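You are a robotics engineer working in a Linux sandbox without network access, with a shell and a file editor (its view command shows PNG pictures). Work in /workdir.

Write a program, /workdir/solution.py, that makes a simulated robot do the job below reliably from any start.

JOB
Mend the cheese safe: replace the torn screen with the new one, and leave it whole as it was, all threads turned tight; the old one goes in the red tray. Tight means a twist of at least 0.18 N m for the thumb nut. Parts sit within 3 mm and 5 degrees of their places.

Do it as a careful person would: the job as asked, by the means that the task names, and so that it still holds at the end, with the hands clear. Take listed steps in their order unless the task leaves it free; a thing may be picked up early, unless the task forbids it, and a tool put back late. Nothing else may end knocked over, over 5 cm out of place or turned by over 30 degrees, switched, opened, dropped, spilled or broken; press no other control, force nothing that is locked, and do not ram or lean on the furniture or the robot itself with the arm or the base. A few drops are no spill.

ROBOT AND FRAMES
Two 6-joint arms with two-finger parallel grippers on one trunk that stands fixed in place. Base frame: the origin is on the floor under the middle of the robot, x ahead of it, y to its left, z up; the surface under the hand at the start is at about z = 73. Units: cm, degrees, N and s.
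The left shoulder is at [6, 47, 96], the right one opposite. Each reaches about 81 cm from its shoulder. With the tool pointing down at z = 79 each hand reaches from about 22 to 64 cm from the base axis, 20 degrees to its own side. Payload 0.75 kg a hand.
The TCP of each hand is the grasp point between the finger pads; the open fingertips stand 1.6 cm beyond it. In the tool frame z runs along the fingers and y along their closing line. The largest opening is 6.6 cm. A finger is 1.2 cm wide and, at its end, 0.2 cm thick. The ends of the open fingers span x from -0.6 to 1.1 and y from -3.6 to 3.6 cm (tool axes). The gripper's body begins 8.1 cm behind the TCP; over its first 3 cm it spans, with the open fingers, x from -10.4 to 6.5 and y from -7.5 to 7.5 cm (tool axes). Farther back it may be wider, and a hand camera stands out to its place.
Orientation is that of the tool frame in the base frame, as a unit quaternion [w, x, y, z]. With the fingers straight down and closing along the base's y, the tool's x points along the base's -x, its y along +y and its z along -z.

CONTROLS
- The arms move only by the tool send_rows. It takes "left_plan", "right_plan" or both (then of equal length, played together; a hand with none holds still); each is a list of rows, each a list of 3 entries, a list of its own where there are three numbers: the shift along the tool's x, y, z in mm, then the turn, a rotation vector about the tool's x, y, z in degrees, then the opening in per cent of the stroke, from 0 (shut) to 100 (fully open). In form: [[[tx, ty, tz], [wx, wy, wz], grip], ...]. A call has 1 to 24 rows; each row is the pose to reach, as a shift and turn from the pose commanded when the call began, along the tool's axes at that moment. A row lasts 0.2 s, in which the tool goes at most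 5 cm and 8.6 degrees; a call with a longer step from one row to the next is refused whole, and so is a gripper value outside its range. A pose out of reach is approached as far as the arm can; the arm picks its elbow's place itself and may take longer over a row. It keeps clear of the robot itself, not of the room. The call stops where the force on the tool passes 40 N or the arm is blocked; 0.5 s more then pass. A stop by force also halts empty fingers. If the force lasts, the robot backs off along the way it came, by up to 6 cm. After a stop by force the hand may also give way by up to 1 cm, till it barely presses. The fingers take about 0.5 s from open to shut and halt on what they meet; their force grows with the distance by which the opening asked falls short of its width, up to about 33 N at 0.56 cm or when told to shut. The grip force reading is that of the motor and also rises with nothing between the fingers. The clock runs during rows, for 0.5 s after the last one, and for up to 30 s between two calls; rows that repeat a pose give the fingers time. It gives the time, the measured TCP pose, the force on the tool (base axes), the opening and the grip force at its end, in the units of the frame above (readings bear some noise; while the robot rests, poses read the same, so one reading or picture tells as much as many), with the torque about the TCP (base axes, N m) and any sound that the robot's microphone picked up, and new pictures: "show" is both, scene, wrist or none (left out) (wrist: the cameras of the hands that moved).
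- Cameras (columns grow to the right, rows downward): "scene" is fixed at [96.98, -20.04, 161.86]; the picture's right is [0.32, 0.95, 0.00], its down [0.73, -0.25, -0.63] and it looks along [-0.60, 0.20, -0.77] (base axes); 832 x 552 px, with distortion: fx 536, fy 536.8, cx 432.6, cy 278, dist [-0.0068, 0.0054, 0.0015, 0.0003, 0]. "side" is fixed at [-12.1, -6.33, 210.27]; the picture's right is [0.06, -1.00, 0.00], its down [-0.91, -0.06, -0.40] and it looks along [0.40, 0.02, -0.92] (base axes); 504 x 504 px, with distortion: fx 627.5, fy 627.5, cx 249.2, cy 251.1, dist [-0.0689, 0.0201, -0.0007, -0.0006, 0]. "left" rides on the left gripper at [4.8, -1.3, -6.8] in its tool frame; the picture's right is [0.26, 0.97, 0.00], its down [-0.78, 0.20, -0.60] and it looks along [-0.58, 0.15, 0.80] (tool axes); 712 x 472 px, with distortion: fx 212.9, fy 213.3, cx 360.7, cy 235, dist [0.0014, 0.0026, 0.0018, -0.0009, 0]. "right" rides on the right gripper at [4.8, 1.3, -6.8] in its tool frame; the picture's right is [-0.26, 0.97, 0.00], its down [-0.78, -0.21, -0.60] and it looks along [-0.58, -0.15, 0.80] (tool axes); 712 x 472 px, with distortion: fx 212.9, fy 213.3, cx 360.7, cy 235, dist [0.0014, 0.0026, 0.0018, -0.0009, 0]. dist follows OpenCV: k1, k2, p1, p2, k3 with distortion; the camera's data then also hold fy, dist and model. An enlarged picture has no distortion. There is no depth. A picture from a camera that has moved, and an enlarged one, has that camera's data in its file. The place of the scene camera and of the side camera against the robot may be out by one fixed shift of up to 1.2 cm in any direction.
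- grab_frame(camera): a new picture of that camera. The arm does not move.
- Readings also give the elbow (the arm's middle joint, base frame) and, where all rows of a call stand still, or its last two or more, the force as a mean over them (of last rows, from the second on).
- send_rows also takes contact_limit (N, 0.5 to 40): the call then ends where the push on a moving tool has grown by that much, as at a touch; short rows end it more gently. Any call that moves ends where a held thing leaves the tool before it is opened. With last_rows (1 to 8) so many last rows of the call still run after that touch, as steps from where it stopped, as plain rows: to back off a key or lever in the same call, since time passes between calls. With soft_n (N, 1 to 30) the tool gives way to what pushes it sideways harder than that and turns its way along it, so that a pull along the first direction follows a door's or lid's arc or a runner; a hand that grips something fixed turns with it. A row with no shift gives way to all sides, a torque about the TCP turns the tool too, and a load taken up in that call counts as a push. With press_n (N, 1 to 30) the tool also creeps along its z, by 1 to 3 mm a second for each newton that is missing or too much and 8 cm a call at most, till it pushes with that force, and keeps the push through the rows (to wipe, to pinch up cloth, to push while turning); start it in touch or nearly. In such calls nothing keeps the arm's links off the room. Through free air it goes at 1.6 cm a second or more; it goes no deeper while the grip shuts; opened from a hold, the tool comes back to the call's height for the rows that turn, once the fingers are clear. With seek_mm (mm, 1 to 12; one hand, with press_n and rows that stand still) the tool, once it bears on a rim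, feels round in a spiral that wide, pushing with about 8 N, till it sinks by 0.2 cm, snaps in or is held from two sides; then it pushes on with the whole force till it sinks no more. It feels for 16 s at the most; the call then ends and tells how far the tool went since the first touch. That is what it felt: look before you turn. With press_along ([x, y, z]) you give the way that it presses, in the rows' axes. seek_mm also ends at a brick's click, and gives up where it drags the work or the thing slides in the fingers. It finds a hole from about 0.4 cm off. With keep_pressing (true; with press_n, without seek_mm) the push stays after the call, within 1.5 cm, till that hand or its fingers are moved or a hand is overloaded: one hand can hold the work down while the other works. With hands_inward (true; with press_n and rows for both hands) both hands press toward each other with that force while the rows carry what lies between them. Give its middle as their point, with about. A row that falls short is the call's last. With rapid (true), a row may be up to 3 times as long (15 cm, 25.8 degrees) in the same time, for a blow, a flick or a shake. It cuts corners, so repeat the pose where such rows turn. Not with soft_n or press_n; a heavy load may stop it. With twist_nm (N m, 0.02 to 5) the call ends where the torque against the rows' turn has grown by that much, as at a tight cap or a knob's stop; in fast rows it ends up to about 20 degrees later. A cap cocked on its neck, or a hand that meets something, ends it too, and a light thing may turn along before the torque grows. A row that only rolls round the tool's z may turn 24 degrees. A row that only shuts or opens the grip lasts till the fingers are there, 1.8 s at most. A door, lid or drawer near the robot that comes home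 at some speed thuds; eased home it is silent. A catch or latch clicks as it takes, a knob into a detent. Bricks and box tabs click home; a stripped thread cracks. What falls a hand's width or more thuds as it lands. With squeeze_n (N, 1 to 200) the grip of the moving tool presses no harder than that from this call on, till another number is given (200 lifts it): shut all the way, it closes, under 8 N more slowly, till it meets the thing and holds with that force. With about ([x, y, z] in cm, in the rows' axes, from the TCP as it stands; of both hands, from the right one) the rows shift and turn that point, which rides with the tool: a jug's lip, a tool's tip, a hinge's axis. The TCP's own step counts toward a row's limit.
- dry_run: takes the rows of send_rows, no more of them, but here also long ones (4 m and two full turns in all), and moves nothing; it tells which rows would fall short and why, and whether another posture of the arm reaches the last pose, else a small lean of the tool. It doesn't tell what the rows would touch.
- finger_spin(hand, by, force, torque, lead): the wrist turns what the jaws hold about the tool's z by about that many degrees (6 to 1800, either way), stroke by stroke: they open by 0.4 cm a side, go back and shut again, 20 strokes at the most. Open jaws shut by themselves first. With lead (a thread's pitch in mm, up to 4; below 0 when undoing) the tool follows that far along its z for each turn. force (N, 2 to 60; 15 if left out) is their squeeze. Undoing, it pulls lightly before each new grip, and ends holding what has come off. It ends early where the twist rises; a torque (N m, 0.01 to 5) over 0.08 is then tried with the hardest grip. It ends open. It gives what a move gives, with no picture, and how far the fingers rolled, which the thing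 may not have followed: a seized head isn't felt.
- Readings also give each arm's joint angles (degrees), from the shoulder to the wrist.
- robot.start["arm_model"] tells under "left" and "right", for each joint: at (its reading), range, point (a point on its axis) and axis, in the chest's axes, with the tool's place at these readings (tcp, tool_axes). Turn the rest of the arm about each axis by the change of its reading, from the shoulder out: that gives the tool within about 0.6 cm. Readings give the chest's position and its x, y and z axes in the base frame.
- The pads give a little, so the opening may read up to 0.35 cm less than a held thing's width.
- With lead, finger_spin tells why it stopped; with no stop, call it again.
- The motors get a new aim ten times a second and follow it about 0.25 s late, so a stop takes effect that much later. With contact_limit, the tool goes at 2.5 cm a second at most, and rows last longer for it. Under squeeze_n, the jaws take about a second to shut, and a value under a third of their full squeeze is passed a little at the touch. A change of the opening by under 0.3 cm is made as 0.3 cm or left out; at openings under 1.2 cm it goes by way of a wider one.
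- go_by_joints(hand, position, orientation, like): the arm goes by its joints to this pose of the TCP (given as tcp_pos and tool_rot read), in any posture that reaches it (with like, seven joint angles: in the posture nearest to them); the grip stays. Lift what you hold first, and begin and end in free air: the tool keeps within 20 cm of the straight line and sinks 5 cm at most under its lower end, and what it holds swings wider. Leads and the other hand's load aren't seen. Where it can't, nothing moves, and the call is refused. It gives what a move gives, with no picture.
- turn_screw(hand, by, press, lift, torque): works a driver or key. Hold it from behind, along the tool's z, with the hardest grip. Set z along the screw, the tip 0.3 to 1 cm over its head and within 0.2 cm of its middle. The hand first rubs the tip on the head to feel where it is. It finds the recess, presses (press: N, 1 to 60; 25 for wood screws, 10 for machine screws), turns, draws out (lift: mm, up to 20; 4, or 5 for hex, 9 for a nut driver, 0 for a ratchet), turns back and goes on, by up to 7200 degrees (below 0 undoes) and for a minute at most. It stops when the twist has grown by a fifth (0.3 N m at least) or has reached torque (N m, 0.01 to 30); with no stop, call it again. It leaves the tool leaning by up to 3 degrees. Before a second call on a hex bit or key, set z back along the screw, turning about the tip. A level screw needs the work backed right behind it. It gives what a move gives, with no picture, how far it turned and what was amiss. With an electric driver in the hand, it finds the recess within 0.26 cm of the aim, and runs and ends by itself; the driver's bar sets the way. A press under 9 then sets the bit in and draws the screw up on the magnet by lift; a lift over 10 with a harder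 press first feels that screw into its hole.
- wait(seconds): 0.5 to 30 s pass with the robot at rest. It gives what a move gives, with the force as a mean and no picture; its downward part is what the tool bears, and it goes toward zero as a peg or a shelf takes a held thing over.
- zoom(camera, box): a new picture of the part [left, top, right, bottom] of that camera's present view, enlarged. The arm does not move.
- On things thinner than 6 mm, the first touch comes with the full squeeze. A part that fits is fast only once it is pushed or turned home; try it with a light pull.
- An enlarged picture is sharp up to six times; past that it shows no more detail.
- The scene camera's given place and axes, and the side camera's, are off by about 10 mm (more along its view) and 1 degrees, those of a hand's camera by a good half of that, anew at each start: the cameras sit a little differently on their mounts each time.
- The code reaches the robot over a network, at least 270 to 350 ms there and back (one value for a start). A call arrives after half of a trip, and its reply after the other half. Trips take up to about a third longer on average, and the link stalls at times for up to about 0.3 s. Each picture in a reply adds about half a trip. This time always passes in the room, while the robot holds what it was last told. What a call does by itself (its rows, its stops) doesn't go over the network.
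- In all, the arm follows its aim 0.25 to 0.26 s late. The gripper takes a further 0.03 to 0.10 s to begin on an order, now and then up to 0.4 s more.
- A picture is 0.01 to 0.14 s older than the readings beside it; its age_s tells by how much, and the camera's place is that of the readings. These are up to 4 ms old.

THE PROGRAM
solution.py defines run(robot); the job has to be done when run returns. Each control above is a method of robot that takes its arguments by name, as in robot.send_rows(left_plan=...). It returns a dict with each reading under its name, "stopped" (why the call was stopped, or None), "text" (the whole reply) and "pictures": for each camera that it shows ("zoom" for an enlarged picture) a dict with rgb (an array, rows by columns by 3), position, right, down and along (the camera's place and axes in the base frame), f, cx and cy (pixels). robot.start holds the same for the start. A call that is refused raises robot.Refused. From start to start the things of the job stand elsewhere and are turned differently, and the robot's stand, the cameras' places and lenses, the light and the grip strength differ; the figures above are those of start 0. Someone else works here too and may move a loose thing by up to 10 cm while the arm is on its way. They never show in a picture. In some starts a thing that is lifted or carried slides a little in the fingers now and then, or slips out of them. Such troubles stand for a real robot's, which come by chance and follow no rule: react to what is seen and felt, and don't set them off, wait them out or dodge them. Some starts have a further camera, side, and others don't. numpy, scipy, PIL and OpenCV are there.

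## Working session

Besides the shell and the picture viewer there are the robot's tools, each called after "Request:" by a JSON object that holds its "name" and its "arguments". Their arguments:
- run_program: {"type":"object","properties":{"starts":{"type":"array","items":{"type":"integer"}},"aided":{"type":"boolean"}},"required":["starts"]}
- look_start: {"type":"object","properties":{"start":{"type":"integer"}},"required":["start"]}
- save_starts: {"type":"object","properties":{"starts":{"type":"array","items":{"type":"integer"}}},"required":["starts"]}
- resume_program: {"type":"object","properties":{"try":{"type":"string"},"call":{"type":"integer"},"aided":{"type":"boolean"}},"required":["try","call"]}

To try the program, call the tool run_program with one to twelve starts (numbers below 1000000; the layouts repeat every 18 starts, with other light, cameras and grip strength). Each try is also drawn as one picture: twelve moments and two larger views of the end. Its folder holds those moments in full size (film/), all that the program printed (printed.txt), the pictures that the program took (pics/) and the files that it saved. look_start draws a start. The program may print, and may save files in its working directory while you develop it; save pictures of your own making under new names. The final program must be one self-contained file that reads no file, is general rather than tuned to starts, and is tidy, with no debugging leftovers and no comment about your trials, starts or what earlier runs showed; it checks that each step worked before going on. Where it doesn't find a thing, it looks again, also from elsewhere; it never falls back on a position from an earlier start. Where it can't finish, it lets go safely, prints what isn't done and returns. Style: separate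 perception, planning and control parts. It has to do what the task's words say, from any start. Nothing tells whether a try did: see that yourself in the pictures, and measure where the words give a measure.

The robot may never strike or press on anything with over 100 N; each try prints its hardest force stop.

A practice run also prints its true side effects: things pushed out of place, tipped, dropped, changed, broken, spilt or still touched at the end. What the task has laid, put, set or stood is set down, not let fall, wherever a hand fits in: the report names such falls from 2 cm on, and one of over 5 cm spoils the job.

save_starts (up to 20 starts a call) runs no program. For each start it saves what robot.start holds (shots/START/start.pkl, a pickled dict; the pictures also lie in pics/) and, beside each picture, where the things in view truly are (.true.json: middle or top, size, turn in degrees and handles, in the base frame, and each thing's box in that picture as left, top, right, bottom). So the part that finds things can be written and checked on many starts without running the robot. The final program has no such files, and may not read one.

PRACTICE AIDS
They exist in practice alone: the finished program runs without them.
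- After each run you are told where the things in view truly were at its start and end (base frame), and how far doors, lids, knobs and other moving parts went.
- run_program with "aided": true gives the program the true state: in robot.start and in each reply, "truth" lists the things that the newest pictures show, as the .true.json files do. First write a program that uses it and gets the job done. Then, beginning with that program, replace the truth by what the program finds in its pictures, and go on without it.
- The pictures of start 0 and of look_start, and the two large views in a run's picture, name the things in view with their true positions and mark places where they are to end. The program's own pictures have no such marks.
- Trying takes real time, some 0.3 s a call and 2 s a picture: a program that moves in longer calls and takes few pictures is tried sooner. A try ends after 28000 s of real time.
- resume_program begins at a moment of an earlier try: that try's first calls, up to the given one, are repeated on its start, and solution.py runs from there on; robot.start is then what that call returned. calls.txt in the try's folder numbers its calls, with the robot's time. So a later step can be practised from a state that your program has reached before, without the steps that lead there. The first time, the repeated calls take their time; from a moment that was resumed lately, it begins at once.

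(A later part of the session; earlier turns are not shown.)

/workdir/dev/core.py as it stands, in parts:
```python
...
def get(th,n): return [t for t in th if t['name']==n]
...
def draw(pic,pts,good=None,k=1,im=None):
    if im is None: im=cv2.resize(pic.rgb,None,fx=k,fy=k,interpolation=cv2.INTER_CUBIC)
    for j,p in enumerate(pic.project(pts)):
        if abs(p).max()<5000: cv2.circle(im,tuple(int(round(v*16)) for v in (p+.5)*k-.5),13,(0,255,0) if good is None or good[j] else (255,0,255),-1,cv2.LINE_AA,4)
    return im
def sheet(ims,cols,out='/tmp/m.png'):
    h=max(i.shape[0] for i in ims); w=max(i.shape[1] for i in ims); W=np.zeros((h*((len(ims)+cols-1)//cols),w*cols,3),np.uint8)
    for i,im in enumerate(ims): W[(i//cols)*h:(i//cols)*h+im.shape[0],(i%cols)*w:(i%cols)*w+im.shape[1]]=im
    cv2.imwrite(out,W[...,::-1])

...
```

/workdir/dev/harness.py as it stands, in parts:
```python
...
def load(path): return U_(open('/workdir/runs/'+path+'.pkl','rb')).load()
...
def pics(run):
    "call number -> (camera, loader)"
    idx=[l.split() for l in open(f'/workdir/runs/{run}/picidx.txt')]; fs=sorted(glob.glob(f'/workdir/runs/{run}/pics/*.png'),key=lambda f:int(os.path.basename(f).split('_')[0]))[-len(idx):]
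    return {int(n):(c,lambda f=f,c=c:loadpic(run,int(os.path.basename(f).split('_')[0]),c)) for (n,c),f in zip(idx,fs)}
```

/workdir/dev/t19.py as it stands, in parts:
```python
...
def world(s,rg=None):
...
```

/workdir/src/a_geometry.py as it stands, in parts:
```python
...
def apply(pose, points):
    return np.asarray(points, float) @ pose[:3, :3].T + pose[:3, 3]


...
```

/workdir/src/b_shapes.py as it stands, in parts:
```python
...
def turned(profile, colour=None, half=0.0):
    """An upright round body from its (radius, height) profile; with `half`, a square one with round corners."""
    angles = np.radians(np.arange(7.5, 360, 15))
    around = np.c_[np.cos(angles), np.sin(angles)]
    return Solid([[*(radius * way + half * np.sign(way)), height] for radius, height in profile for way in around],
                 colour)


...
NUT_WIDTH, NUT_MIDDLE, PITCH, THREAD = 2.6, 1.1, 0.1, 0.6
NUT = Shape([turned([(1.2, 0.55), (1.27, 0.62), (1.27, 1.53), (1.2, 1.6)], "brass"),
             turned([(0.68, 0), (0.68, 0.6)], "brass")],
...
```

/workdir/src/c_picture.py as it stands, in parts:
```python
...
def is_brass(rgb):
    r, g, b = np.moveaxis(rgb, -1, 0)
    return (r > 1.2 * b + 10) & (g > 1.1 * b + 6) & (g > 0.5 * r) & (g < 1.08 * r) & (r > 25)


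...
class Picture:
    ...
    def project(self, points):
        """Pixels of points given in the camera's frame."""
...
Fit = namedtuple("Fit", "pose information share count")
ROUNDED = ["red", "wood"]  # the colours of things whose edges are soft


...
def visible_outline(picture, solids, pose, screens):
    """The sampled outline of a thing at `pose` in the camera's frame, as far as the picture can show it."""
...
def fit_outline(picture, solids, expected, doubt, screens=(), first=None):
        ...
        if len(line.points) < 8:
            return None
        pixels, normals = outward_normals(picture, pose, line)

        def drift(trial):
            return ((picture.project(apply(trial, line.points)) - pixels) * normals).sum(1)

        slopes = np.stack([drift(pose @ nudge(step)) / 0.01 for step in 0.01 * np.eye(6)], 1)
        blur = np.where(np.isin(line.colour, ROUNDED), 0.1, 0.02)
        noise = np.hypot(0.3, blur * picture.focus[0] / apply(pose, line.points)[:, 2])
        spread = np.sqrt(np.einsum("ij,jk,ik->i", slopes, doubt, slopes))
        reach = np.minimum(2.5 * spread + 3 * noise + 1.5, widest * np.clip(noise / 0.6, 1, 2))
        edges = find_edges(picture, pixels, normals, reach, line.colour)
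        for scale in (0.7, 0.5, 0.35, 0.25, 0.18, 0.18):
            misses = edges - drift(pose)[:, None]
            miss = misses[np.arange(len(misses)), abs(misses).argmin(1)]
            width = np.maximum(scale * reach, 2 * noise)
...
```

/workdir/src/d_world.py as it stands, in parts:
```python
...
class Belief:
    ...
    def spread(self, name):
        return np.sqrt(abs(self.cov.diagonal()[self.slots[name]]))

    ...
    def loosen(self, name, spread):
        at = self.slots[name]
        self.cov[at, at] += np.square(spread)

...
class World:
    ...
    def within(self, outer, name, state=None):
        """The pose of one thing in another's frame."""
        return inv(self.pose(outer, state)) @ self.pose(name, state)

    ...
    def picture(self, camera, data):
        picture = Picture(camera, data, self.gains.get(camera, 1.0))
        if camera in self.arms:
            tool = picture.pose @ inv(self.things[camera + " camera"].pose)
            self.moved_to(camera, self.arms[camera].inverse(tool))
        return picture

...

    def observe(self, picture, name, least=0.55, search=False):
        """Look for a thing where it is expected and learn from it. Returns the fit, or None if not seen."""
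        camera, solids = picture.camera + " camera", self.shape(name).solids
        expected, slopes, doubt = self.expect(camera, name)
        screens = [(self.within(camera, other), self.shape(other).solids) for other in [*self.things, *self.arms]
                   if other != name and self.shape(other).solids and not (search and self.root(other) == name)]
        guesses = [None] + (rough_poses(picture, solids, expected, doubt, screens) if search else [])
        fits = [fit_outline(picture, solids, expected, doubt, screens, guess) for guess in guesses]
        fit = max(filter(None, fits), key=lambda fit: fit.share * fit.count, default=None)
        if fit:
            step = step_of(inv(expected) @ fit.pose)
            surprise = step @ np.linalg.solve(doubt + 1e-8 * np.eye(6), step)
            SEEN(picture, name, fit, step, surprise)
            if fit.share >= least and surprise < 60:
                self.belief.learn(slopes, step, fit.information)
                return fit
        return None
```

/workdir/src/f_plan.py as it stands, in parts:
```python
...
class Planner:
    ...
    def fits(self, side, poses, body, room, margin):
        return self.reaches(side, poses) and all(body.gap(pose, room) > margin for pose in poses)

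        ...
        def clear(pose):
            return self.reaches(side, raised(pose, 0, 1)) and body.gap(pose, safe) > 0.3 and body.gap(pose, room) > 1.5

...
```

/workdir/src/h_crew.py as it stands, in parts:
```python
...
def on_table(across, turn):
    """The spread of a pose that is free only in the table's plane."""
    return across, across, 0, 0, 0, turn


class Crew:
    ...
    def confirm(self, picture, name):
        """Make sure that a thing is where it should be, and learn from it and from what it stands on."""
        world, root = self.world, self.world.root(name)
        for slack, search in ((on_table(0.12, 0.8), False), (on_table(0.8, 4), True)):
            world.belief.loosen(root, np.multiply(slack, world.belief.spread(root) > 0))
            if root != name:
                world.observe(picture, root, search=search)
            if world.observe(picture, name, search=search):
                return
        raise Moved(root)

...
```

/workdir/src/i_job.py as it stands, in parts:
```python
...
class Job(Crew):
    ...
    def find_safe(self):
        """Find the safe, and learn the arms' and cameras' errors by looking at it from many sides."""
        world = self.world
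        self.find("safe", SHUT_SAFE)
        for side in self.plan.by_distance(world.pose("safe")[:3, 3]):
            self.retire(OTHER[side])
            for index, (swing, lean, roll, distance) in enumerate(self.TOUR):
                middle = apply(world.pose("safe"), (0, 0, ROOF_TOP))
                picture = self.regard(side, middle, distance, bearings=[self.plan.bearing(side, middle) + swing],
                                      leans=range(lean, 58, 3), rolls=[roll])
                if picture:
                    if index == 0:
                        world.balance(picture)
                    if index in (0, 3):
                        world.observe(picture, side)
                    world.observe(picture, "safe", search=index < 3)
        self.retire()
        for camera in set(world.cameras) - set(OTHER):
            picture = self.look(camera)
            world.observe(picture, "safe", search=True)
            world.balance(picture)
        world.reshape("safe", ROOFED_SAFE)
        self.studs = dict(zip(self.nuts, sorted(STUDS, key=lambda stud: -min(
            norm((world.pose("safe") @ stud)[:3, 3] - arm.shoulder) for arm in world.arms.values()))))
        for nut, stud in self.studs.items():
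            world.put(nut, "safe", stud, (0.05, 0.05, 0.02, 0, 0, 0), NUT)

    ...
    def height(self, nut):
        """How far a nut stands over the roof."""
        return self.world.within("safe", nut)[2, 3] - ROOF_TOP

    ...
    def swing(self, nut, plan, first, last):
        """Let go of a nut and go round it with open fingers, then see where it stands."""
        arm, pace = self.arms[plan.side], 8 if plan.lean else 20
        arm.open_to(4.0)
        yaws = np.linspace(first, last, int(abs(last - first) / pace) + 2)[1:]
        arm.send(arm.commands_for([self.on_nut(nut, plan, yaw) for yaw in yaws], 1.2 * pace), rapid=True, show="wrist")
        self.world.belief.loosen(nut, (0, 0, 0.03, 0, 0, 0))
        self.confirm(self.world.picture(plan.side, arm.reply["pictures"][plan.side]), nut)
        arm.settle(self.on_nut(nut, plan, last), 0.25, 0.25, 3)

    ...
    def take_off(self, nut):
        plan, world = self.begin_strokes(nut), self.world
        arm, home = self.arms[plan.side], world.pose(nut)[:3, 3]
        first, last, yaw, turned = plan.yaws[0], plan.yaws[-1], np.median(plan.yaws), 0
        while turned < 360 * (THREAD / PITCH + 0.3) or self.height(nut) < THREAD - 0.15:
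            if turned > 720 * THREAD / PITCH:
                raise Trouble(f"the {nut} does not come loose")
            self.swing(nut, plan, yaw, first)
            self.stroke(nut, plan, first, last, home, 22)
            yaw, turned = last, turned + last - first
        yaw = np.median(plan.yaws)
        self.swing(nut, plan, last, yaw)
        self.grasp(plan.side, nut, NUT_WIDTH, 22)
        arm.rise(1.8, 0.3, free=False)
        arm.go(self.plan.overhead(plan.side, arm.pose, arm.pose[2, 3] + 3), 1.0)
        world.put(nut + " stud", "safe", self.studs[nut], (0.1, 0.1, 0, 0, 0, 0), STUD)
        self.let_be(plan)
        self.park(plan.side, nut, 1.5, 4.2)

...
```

View /tmp/m.png

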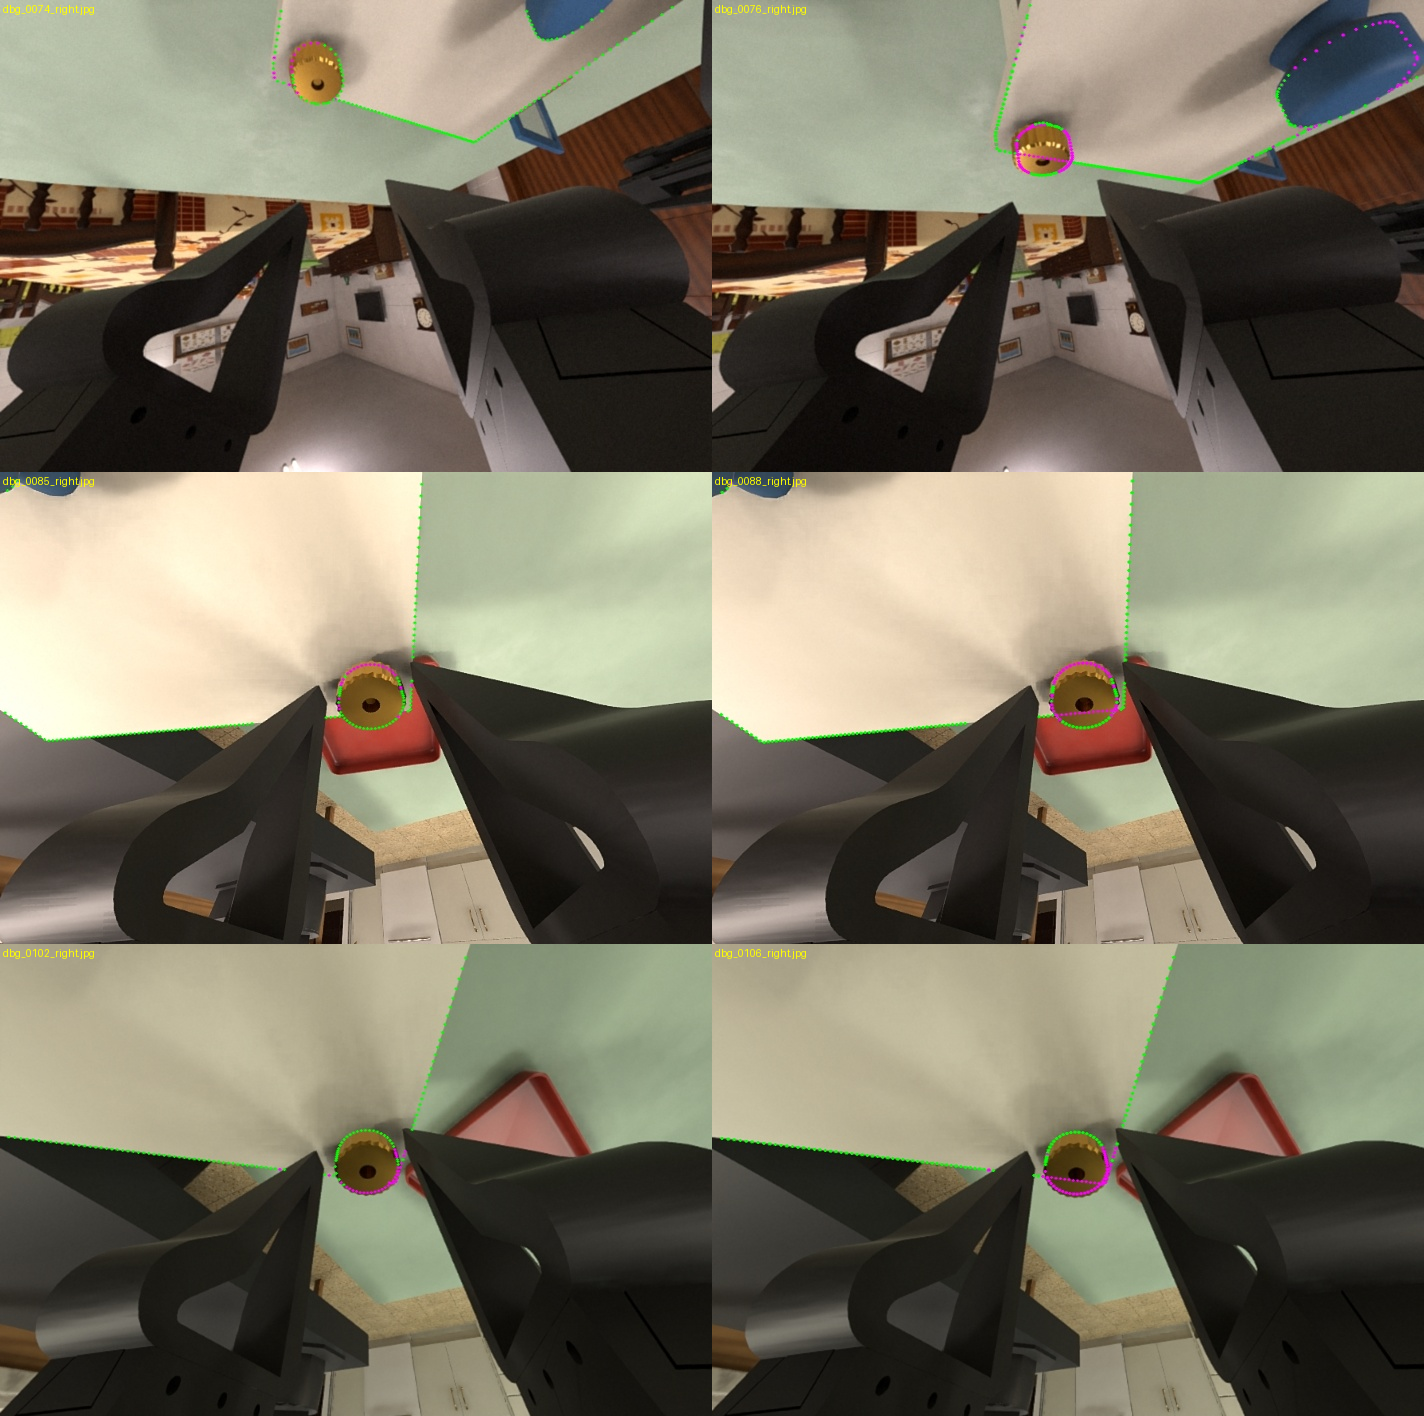

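```bash
cd /workdir; cat > dev/t21.py <<'E'
import os; os.chdir('/tmp')
from harness import *
import core
core.SEEN=lambda *a:None
ims=[]
for s,ns in((1,(74,76)),(8,(76,78)),(10,(76,78))):
    run=f'012_start{s}'; n,job=load(run+'/ck_2'); W=job.world; P=pics(run)
    for k in ns:
        c,f=P[k]; p=W.picture(c,f()); W.openings[c]=4.0; W.observe(p,'safe'); W.belief.loosen('first nut',(.1,.1,0,0,0,0)); fit=W.observe(p,'first nut',least=0)
        T=W.within(c+' camera','first nut'); line=visible_outline(p,NUT.solids,T,())
        m=p.project(apply(T,[0,0,1])).round().astype(int); K=5; im=draw(p,apply(T,line.points),k=K); ims.append(im[(m[1]-45)*K:(m[1]+45)*K,(m[0]-45)*K:(m[0]+45)*K])
sheet(ims,3)
E
cd dev; python3 t21.py
```

```text
(no output)
```

View /tmp/m.png

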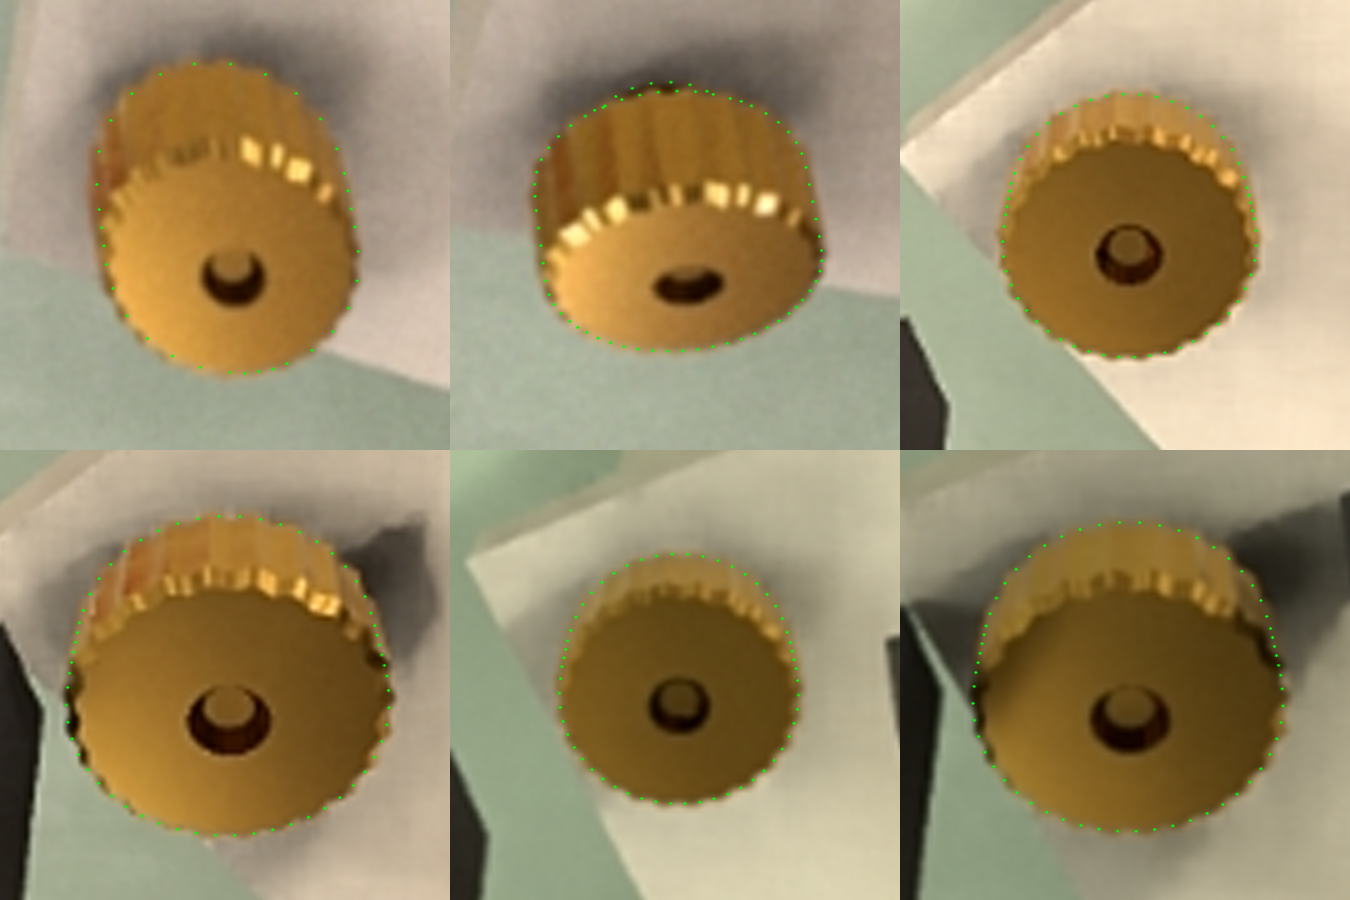

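```bash
cd /workdir; python3 - <<'E'
p='src/c_picture.py'; s=open(p).read()
s=s.replace('''blur = np.where(np.isin(line.colour, ROUNDED), 0.1, 0.02)''','''blur = np.array([EDGE_BLUR.get(colour, 0.02) for colour in line.colour])''')
s=s.replace('''ROUNDED = ["red", "wood"]  # the colours of things whose edges are soft
''','''EDGE_BLUR = {"red": 0.1, "wood": 0.1, "brass": 0.035}  # for things with rounded or knurled edges
''')
s=s.replace("(g > 1.1 * b + 6) & (g > 0.5 * r)","(g > 1.1 * b + 6) & (g > 0.45 * r)")
open(p,'w').write(s)
p='src/b_shapes.py'; s=open(p).read()
s=s.replace("turned([(1.2, 0.55), (1.27, 0.62), (1.27, 1.53), (1.2, 1.6)]","turned([(1.22, 0.55), (1.3, 0.62), (1.3, 1.53), (1.22, 1.6)]")
open(p,'w').write(s)
E
cat > dev/t22.py <<'E'
import os; os.chdir('/tmp')
from harness import *
import core
R=[]
core.SEEN=lambda p,n,f,st,su: R.append(f'{n} {f.share:.2f} {f.count} {st[:3]}')
for s in(1,8,10):
    run=f'012_start{s}'; n,job=load(run+'/ck_2'); W=job.world; P=pics(run); W.belief.loosen('first nut',(.08,.08,0,0,0,0)); j=0
    for k in P:
        if k<74: continue
        R.clear(); c,f=P[k]; p=W.picture(c,f()); W.openings[c]=4.0; W.belief.loosen('safe',on_table(.12,.8))
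        if k>{1:99,8:80,10:84}[s]: W.belief.loosen('first nut',(0,0,.1,0,0,0)); j+=1
        W.observe(p,'safe'); W.observe(p,'first nut',least=.4)
        print(s,k,f'true {j*.0833:.2f} est {job.height("first nut"):.2f} +-{W.belief.spread("first nut")[2]:.2f}',W.belief.of('first nut')[:2],R)
E
cd dev; python3 t22.py
```

```text
1 74 true 0.00 est 0.00 +-0.02 [-0.04 -0.02] ['safe 0.98 116 [ 0.14 -0.02  0.06]', 'first nut 1.00 32 [-0.04 -0.02  0.  ]']
1 76 true 0.00 est 0.00 +-0.02 [-0.03 -0.02] ['safe 0.80 128 [-0.05 -0.04  0.05]', 'first nut 1.00 65 [ 0.02 -0.    0.  ]']
8 74 true 0.00 est -0.00 +-0.02 [ 0.01 -0.13] ['safe 0.87 123 [0.   0.05 0.06]', 'first nut 0.93 28 [ 0.01 -0.13 -0.01]']
8 76 true 0.00 est -0.01 +-0.02 [ 0.   -0.16] ['safe 0.85 93 [ 0.05  0.09 -0.04]', 'first nut 0.98 55 [-0.   -0.03 -0.02]']
8 78 true 0.00 est -0.01 +-0.02 [-0.   -0.18] ['safe 0.95 95 [ 0.    0.05 -0.02]', 'first nut 0.97 58 [ 0.   -0.01 -0.03]']
8 79 true 0.00 est -0.02 +-0.02 [ 0.   -0.16] ['safe 0.96 108 [-0.08 -0.38 -0.1 ]', 'first nut 0.62 37 [ 0.01  0.02 -0.02]']
8 82 true 0.08 est -0.07 +-0.05 [ 0.   -0.16] ['safe 0.98 102 [ 0.07  0.   -0.  ]', 'first nut 0.93 56 [ 0.    0.02 -0.05]']
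8 85 true 0.17 est -0.01 +-0.06 [ 0.   -0.15] ['safe 0.97 96 [ 0.07  0.03 -0.03]', 'first nut 0.98 59 [0.   0.01 0.06]']
8 88 true 0.25 est 0.06 +-0.06 [ 0.   -0.15] ['safe 0.97 97 [ 0.07 -0.01  0.01]', 'first nut 0.98 59 [0.   0.01 0.08]']
10 74 true 0.00 est -0.00 +-0.02 [-0.   -0.03] ['safe 0.90 114 [0.17 0.04 0.02]', 'first nut 1.00 30 [ 0.   -0.03 -0.01]']
10 76 true 0.00 est -0.00 +-0.02 [-0.   -0.03] ['safe 0.89 117 [0.01 0.03 0.  ]', 'first nut 0.93 52 [-0.   -0.01 -0.01]']
10 78 true 0.00 est -0.00 +-0.02 [ 0.   -0.03] ['safe 0.90 113 [0.03 0.   0.01]', 'first nut 1.00 55 [ 0.01  0.01 -0.01]']
10 82 true 0.00 est -0.01 +-0.02 [ 0.   -0.02] ['safe 0.96 87 [ 0.01 -0.02  0.02]', 'first nut 1.00 58 [ 0.    0.03 -0.01]']
10 86 true 0.08 est 0.02 +-0.05 [ 0.   -0.02] ['safe 0.91 84 [-0.   -0.04  0.  ]', 'first nut 1.00 56 [-0.   -0.    0.04]']
10 91 true 0.17 est 0.08 +-0.05 [ 0.   -0.02] ['safe 0.91 86 [-0.01  0.04 -0.01]', 'first nut 0.98 57 [-0.   -0.01  0.06]']
10 94 true 0.25 est 0.15 +-0.06 [ 0.   -0.02] ['safe 0.88 82 [-0.05 -0.08  0.01]', 'first nut 1.00 57 [0.   0.01 0.07]']
10 98 true 0.33 est 0.25 +-0.05 [ 0.   -0.02] ['safe 0.91 80 [-0.02 -0.01  0.  ]', 'first nut 1.00 58 [0.  0.  0.1]']
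10 102 true 0.42 est 0.33 +-0.06 [ 0.   -0.02] ['safe 0.88 80 [0.02 0.04 0.  ]', 'first nut 1.00 54 [ 0.   -0.    0.07]']
10 106 true 0.50 est 0.42 +-0.06 [ 0.01 -0.02] ['safe 0.87 80 [-0.01 -0.    0.  ]', 'first nut 1.00 56 [ 0.   -0.    0.09]']
```

```bash
cd /workdir; python3 - <<'E'
p='src/h_crew.py'; s=open(p).read()
s=s.replace('''            if root != name:
                world.observe(picture, root, search=search)
            if world.observe(picture, name, search=search):
                return
''','''            fits = [world.observe(picture, each, search=search) for each in dict.fromkeys((root, name))]
            if fits[-1] or (root == "safe" and fits[0] and fits[0].count > 50):
                return
''')
open(p,'w').write(s)
p='src/d_world.py'; s=open(p).read()
s=s.replace("least=0.55","least=0.5")
open(p,'w').write(s)
p='src/i_job.py'; s=open(p).read()
s=s.replace("(0.05, 0.05, 0.02, 0, 0, 0), NUT)","(0.08, 0.08, 0.02, 0, 0, 0), NUT)").replace("loosen(nut, (0, 0, 0.03, 0, 0, 0))","loosen(nut, (0.01, 0.01, 0.1, 0, 0, 0))").replace("self.height(nut) < THREAD - 0.15","self.height(nut) < THREAD / 2")
open(p,'w').write(s)
E
```

```text
(no output)
```

Request:
{"name": "run_program", "arguments": {"starts": [1,8,10], "aided": true}}

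```text
start 1: the program ran to its end; ended at 608 s after 258 calls; force stops 0; side effects: none; picture: runs/013_start1/film.png
truly, at the start (base frame, cm): cheese safe middle [47.0, 7.0, 81.8], turned -87.0 degrees; new screen middle [54.6, 33.5, 80.4], turned -86.0 degrees; fly screen middle [47.4, -0.3, 81.6], turned 3.0 degrees; fly screen middle [54.4, 7.4, 81.6], turned -87.0 degrees; fly screen middle [46.7, 14.4, 81.6], turned 3.0 degrees; safe roof middle [47.0, 7.0, 90.2], turned -87.0 degrees; thumb nut middle [38.9, 14.4, 90.0], turned -87.0 degrees; thumb nut middle [55.2, -0.3, 90.0], turned -87.0 degrees; torn screen middle [39.6, 6.7, 81.6], turned -87.0 degrees; scrap tray top [57.3, -19.4, 73.4], turned -68.0 degrees; screen holder middle [54.6, 33.5, 74.5], turned -86.0 degrees
truly, at the end (base frame, cm): cheese safe middle [47.1, 10.8, 81.8], turned -111.0 degrees; new screen middle [54.6, 33.5, 80.4], turned -86.0 degrees; fly screen middle [44.4, 3.9, 81.6], turned -21.0 degrees; fly screen middle [54.0, 8.2, 81.6], turned -111.0 degrees; fly screen middle [49.7, 17.8, 81.6], turned -21.0 degrees; safe roof middle [63.1, 57.1, 75.0], turned 0.0 degrees; thumb nut middle [47.1, 59.1, 73.8], turned -150.0 degrees; thumb nut middle [35.5, -14.4, 73.8], turned 53.0 degrees; torn screen middle [40.2, 13.5, 81.6], turned -111.0 degrees; scrap tray top [57.3, -19.4, 73.4], turned -68.0 degrees; screen holder middle [54.6, 33.5, 74.5], turned -86.0 degrees; red tray middle [57.3, -19.4, 74.2], turned -68.0 degrees
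FAILED 5 pull out the torn screen Moved('the safe is not where it was')

start 8: the program ran to its end; ended at 418 s after 192 calls; force stops 0; side effects: none; picture: runs/013_start8/film.png
truly, at the start (base frame, cm): cheese safe middle [40.0, -1.0, 81.8], turned -115.0 degrees; new screen middle [46.1, 29.5, 80.4], turned -110.0 degrees; fly screen middle [36.8, -7.7, 81.6], turned -25.0 degrees; fly screen middle [46.6, -4.2, 81.6], turned -115.0 degrees; fly screen middle [43.1, 5.6, 81.6], turned -25.0 degrees; safe roof middle [40.0, -1.0, 90.2], turned -115.0 degrees; thumb nut middle [36.3, 9.3, 90.0], turned -115.0 degrees; thumb nut middle [43.6, -11.4, 90.0], turned -115.0 degrees; torn screen middle [33.3, 2.1, 81.6], turned -115.0 degrees; scrap tray top [36.9, -25.9, 73.4], turned -108.0 degrees; red tray middle [36.9, -25.9, 74.2], turned -108.0 degrees; screen holder middle [46.1, 29.5, 74.5], turned -110.0 degrees
truly, at the end (base frame, cm): cheese safe middle [39.8, -1.1, 81.8], turned -116.0 degrees; new screen middle [46.1, 29.5, 80.4], turned -110.0 degrees; fly screen middle [36.6, -7.8, 81.6], turned -26.0 degrees; fly screen middle [46.4, -4.4, 81.6], turned -116.0 degrees; fly screen middle [43.1, 5.5, 81.6], turned -26.0 degrees; safe roof middle [54.0, -14.2, 76.7], turned -112.0 degrees; thumb nut middle [50.4, 50.6, 73.8], turned 169.0 degrees; thumb nut middle [49.8, -51.2, 73.8], turned 68.0 degrees; torn screen middle [33.2, 2.1, 81.6], turned -116.0 degrees; scrap tray top [36.9, -25.9, 73.4], turned -108.0 degrees; red tray middle [36.9, -25.9, 74.2], turned -108.0 degrees; screen holder middle [46.1, 29.5, 74.5], turned -110.0 degrees
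FAILED 4 take off the roof Stopped('the right arm stopped in row 7 (right hand): the held thing left the tool; the commanded pose is now the measured one')

start 10: the program ran to its end; ended at 444 s after 196 calls; force stops 0; side effects: safe roof is still touched; picture: runs/013_start10/film.png
truly, at the start (base frame, cm): cheese safe middle [41.8, 6.5, 81.8], turned -125.0 degrees; new screen middle [52.7, 31.2, 80.4], turned -57.0 degrees; fly screen middle [37.6, 0.4, 81.6], turned -35.0 degrees; fly screen middle [47.9, 2.3, 81.6], turned -125.0 degrees; fly screen middle [46.1, 12.6, 81.6], turned -35.0 degrees; safe roof middle [41.8, 6.5, 90.2], turned -125.0 degrees; thumb nut middle [39.9, 17.3, 90.0], turned -125.0 degrees; thumb nut middle [43.8, -4.3, 90.0], turned -125.0 degrees; torn screen middle [35.8, 10.7, 81.6], turned -125.0 degrees; scrap tray top [54.5, -22.3, 73.4], turned -68.0 degrees
truly, at the end (base frame, cm): cheese safe middle [41.8, 6.5, 81.8], turned -124.0 degrees; new screen middle [52.7, 31.2, 80.4], turned -57.0 degrees; fly screen middle [37.6, 0.4, 81.6], turned -34.0 degrees; fly screen middle [47.9, 2.3, 81.6], turned -124.0 degrees; fly screen middle [45.9, 12.7, 81.6], turned -34.0 degrees; safe roof middle [41.8, 6.7, 92.8], turned -124.0 degrees; thumb nut middle [49.0, 53.5, 73.8], turned 173.0 degrees; thumb nut middle [49.7, -42.5, 73.8], turned 83.0 degrees; torn screen middle [35.7, 10.7, 81.6], turned -124.0 degrees; scrap tray top [54.5, -22.3, 73.4], turned -68.0 degrees; screen holder middle [52.7, 31.2, 74.5], turned -57.0 degrees; red tray middle [54.5, -22.3, 74.2], turned -68.0 degrees
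FAILED 4 take off the roof Trouble('there is no room on the table for the roof')
```

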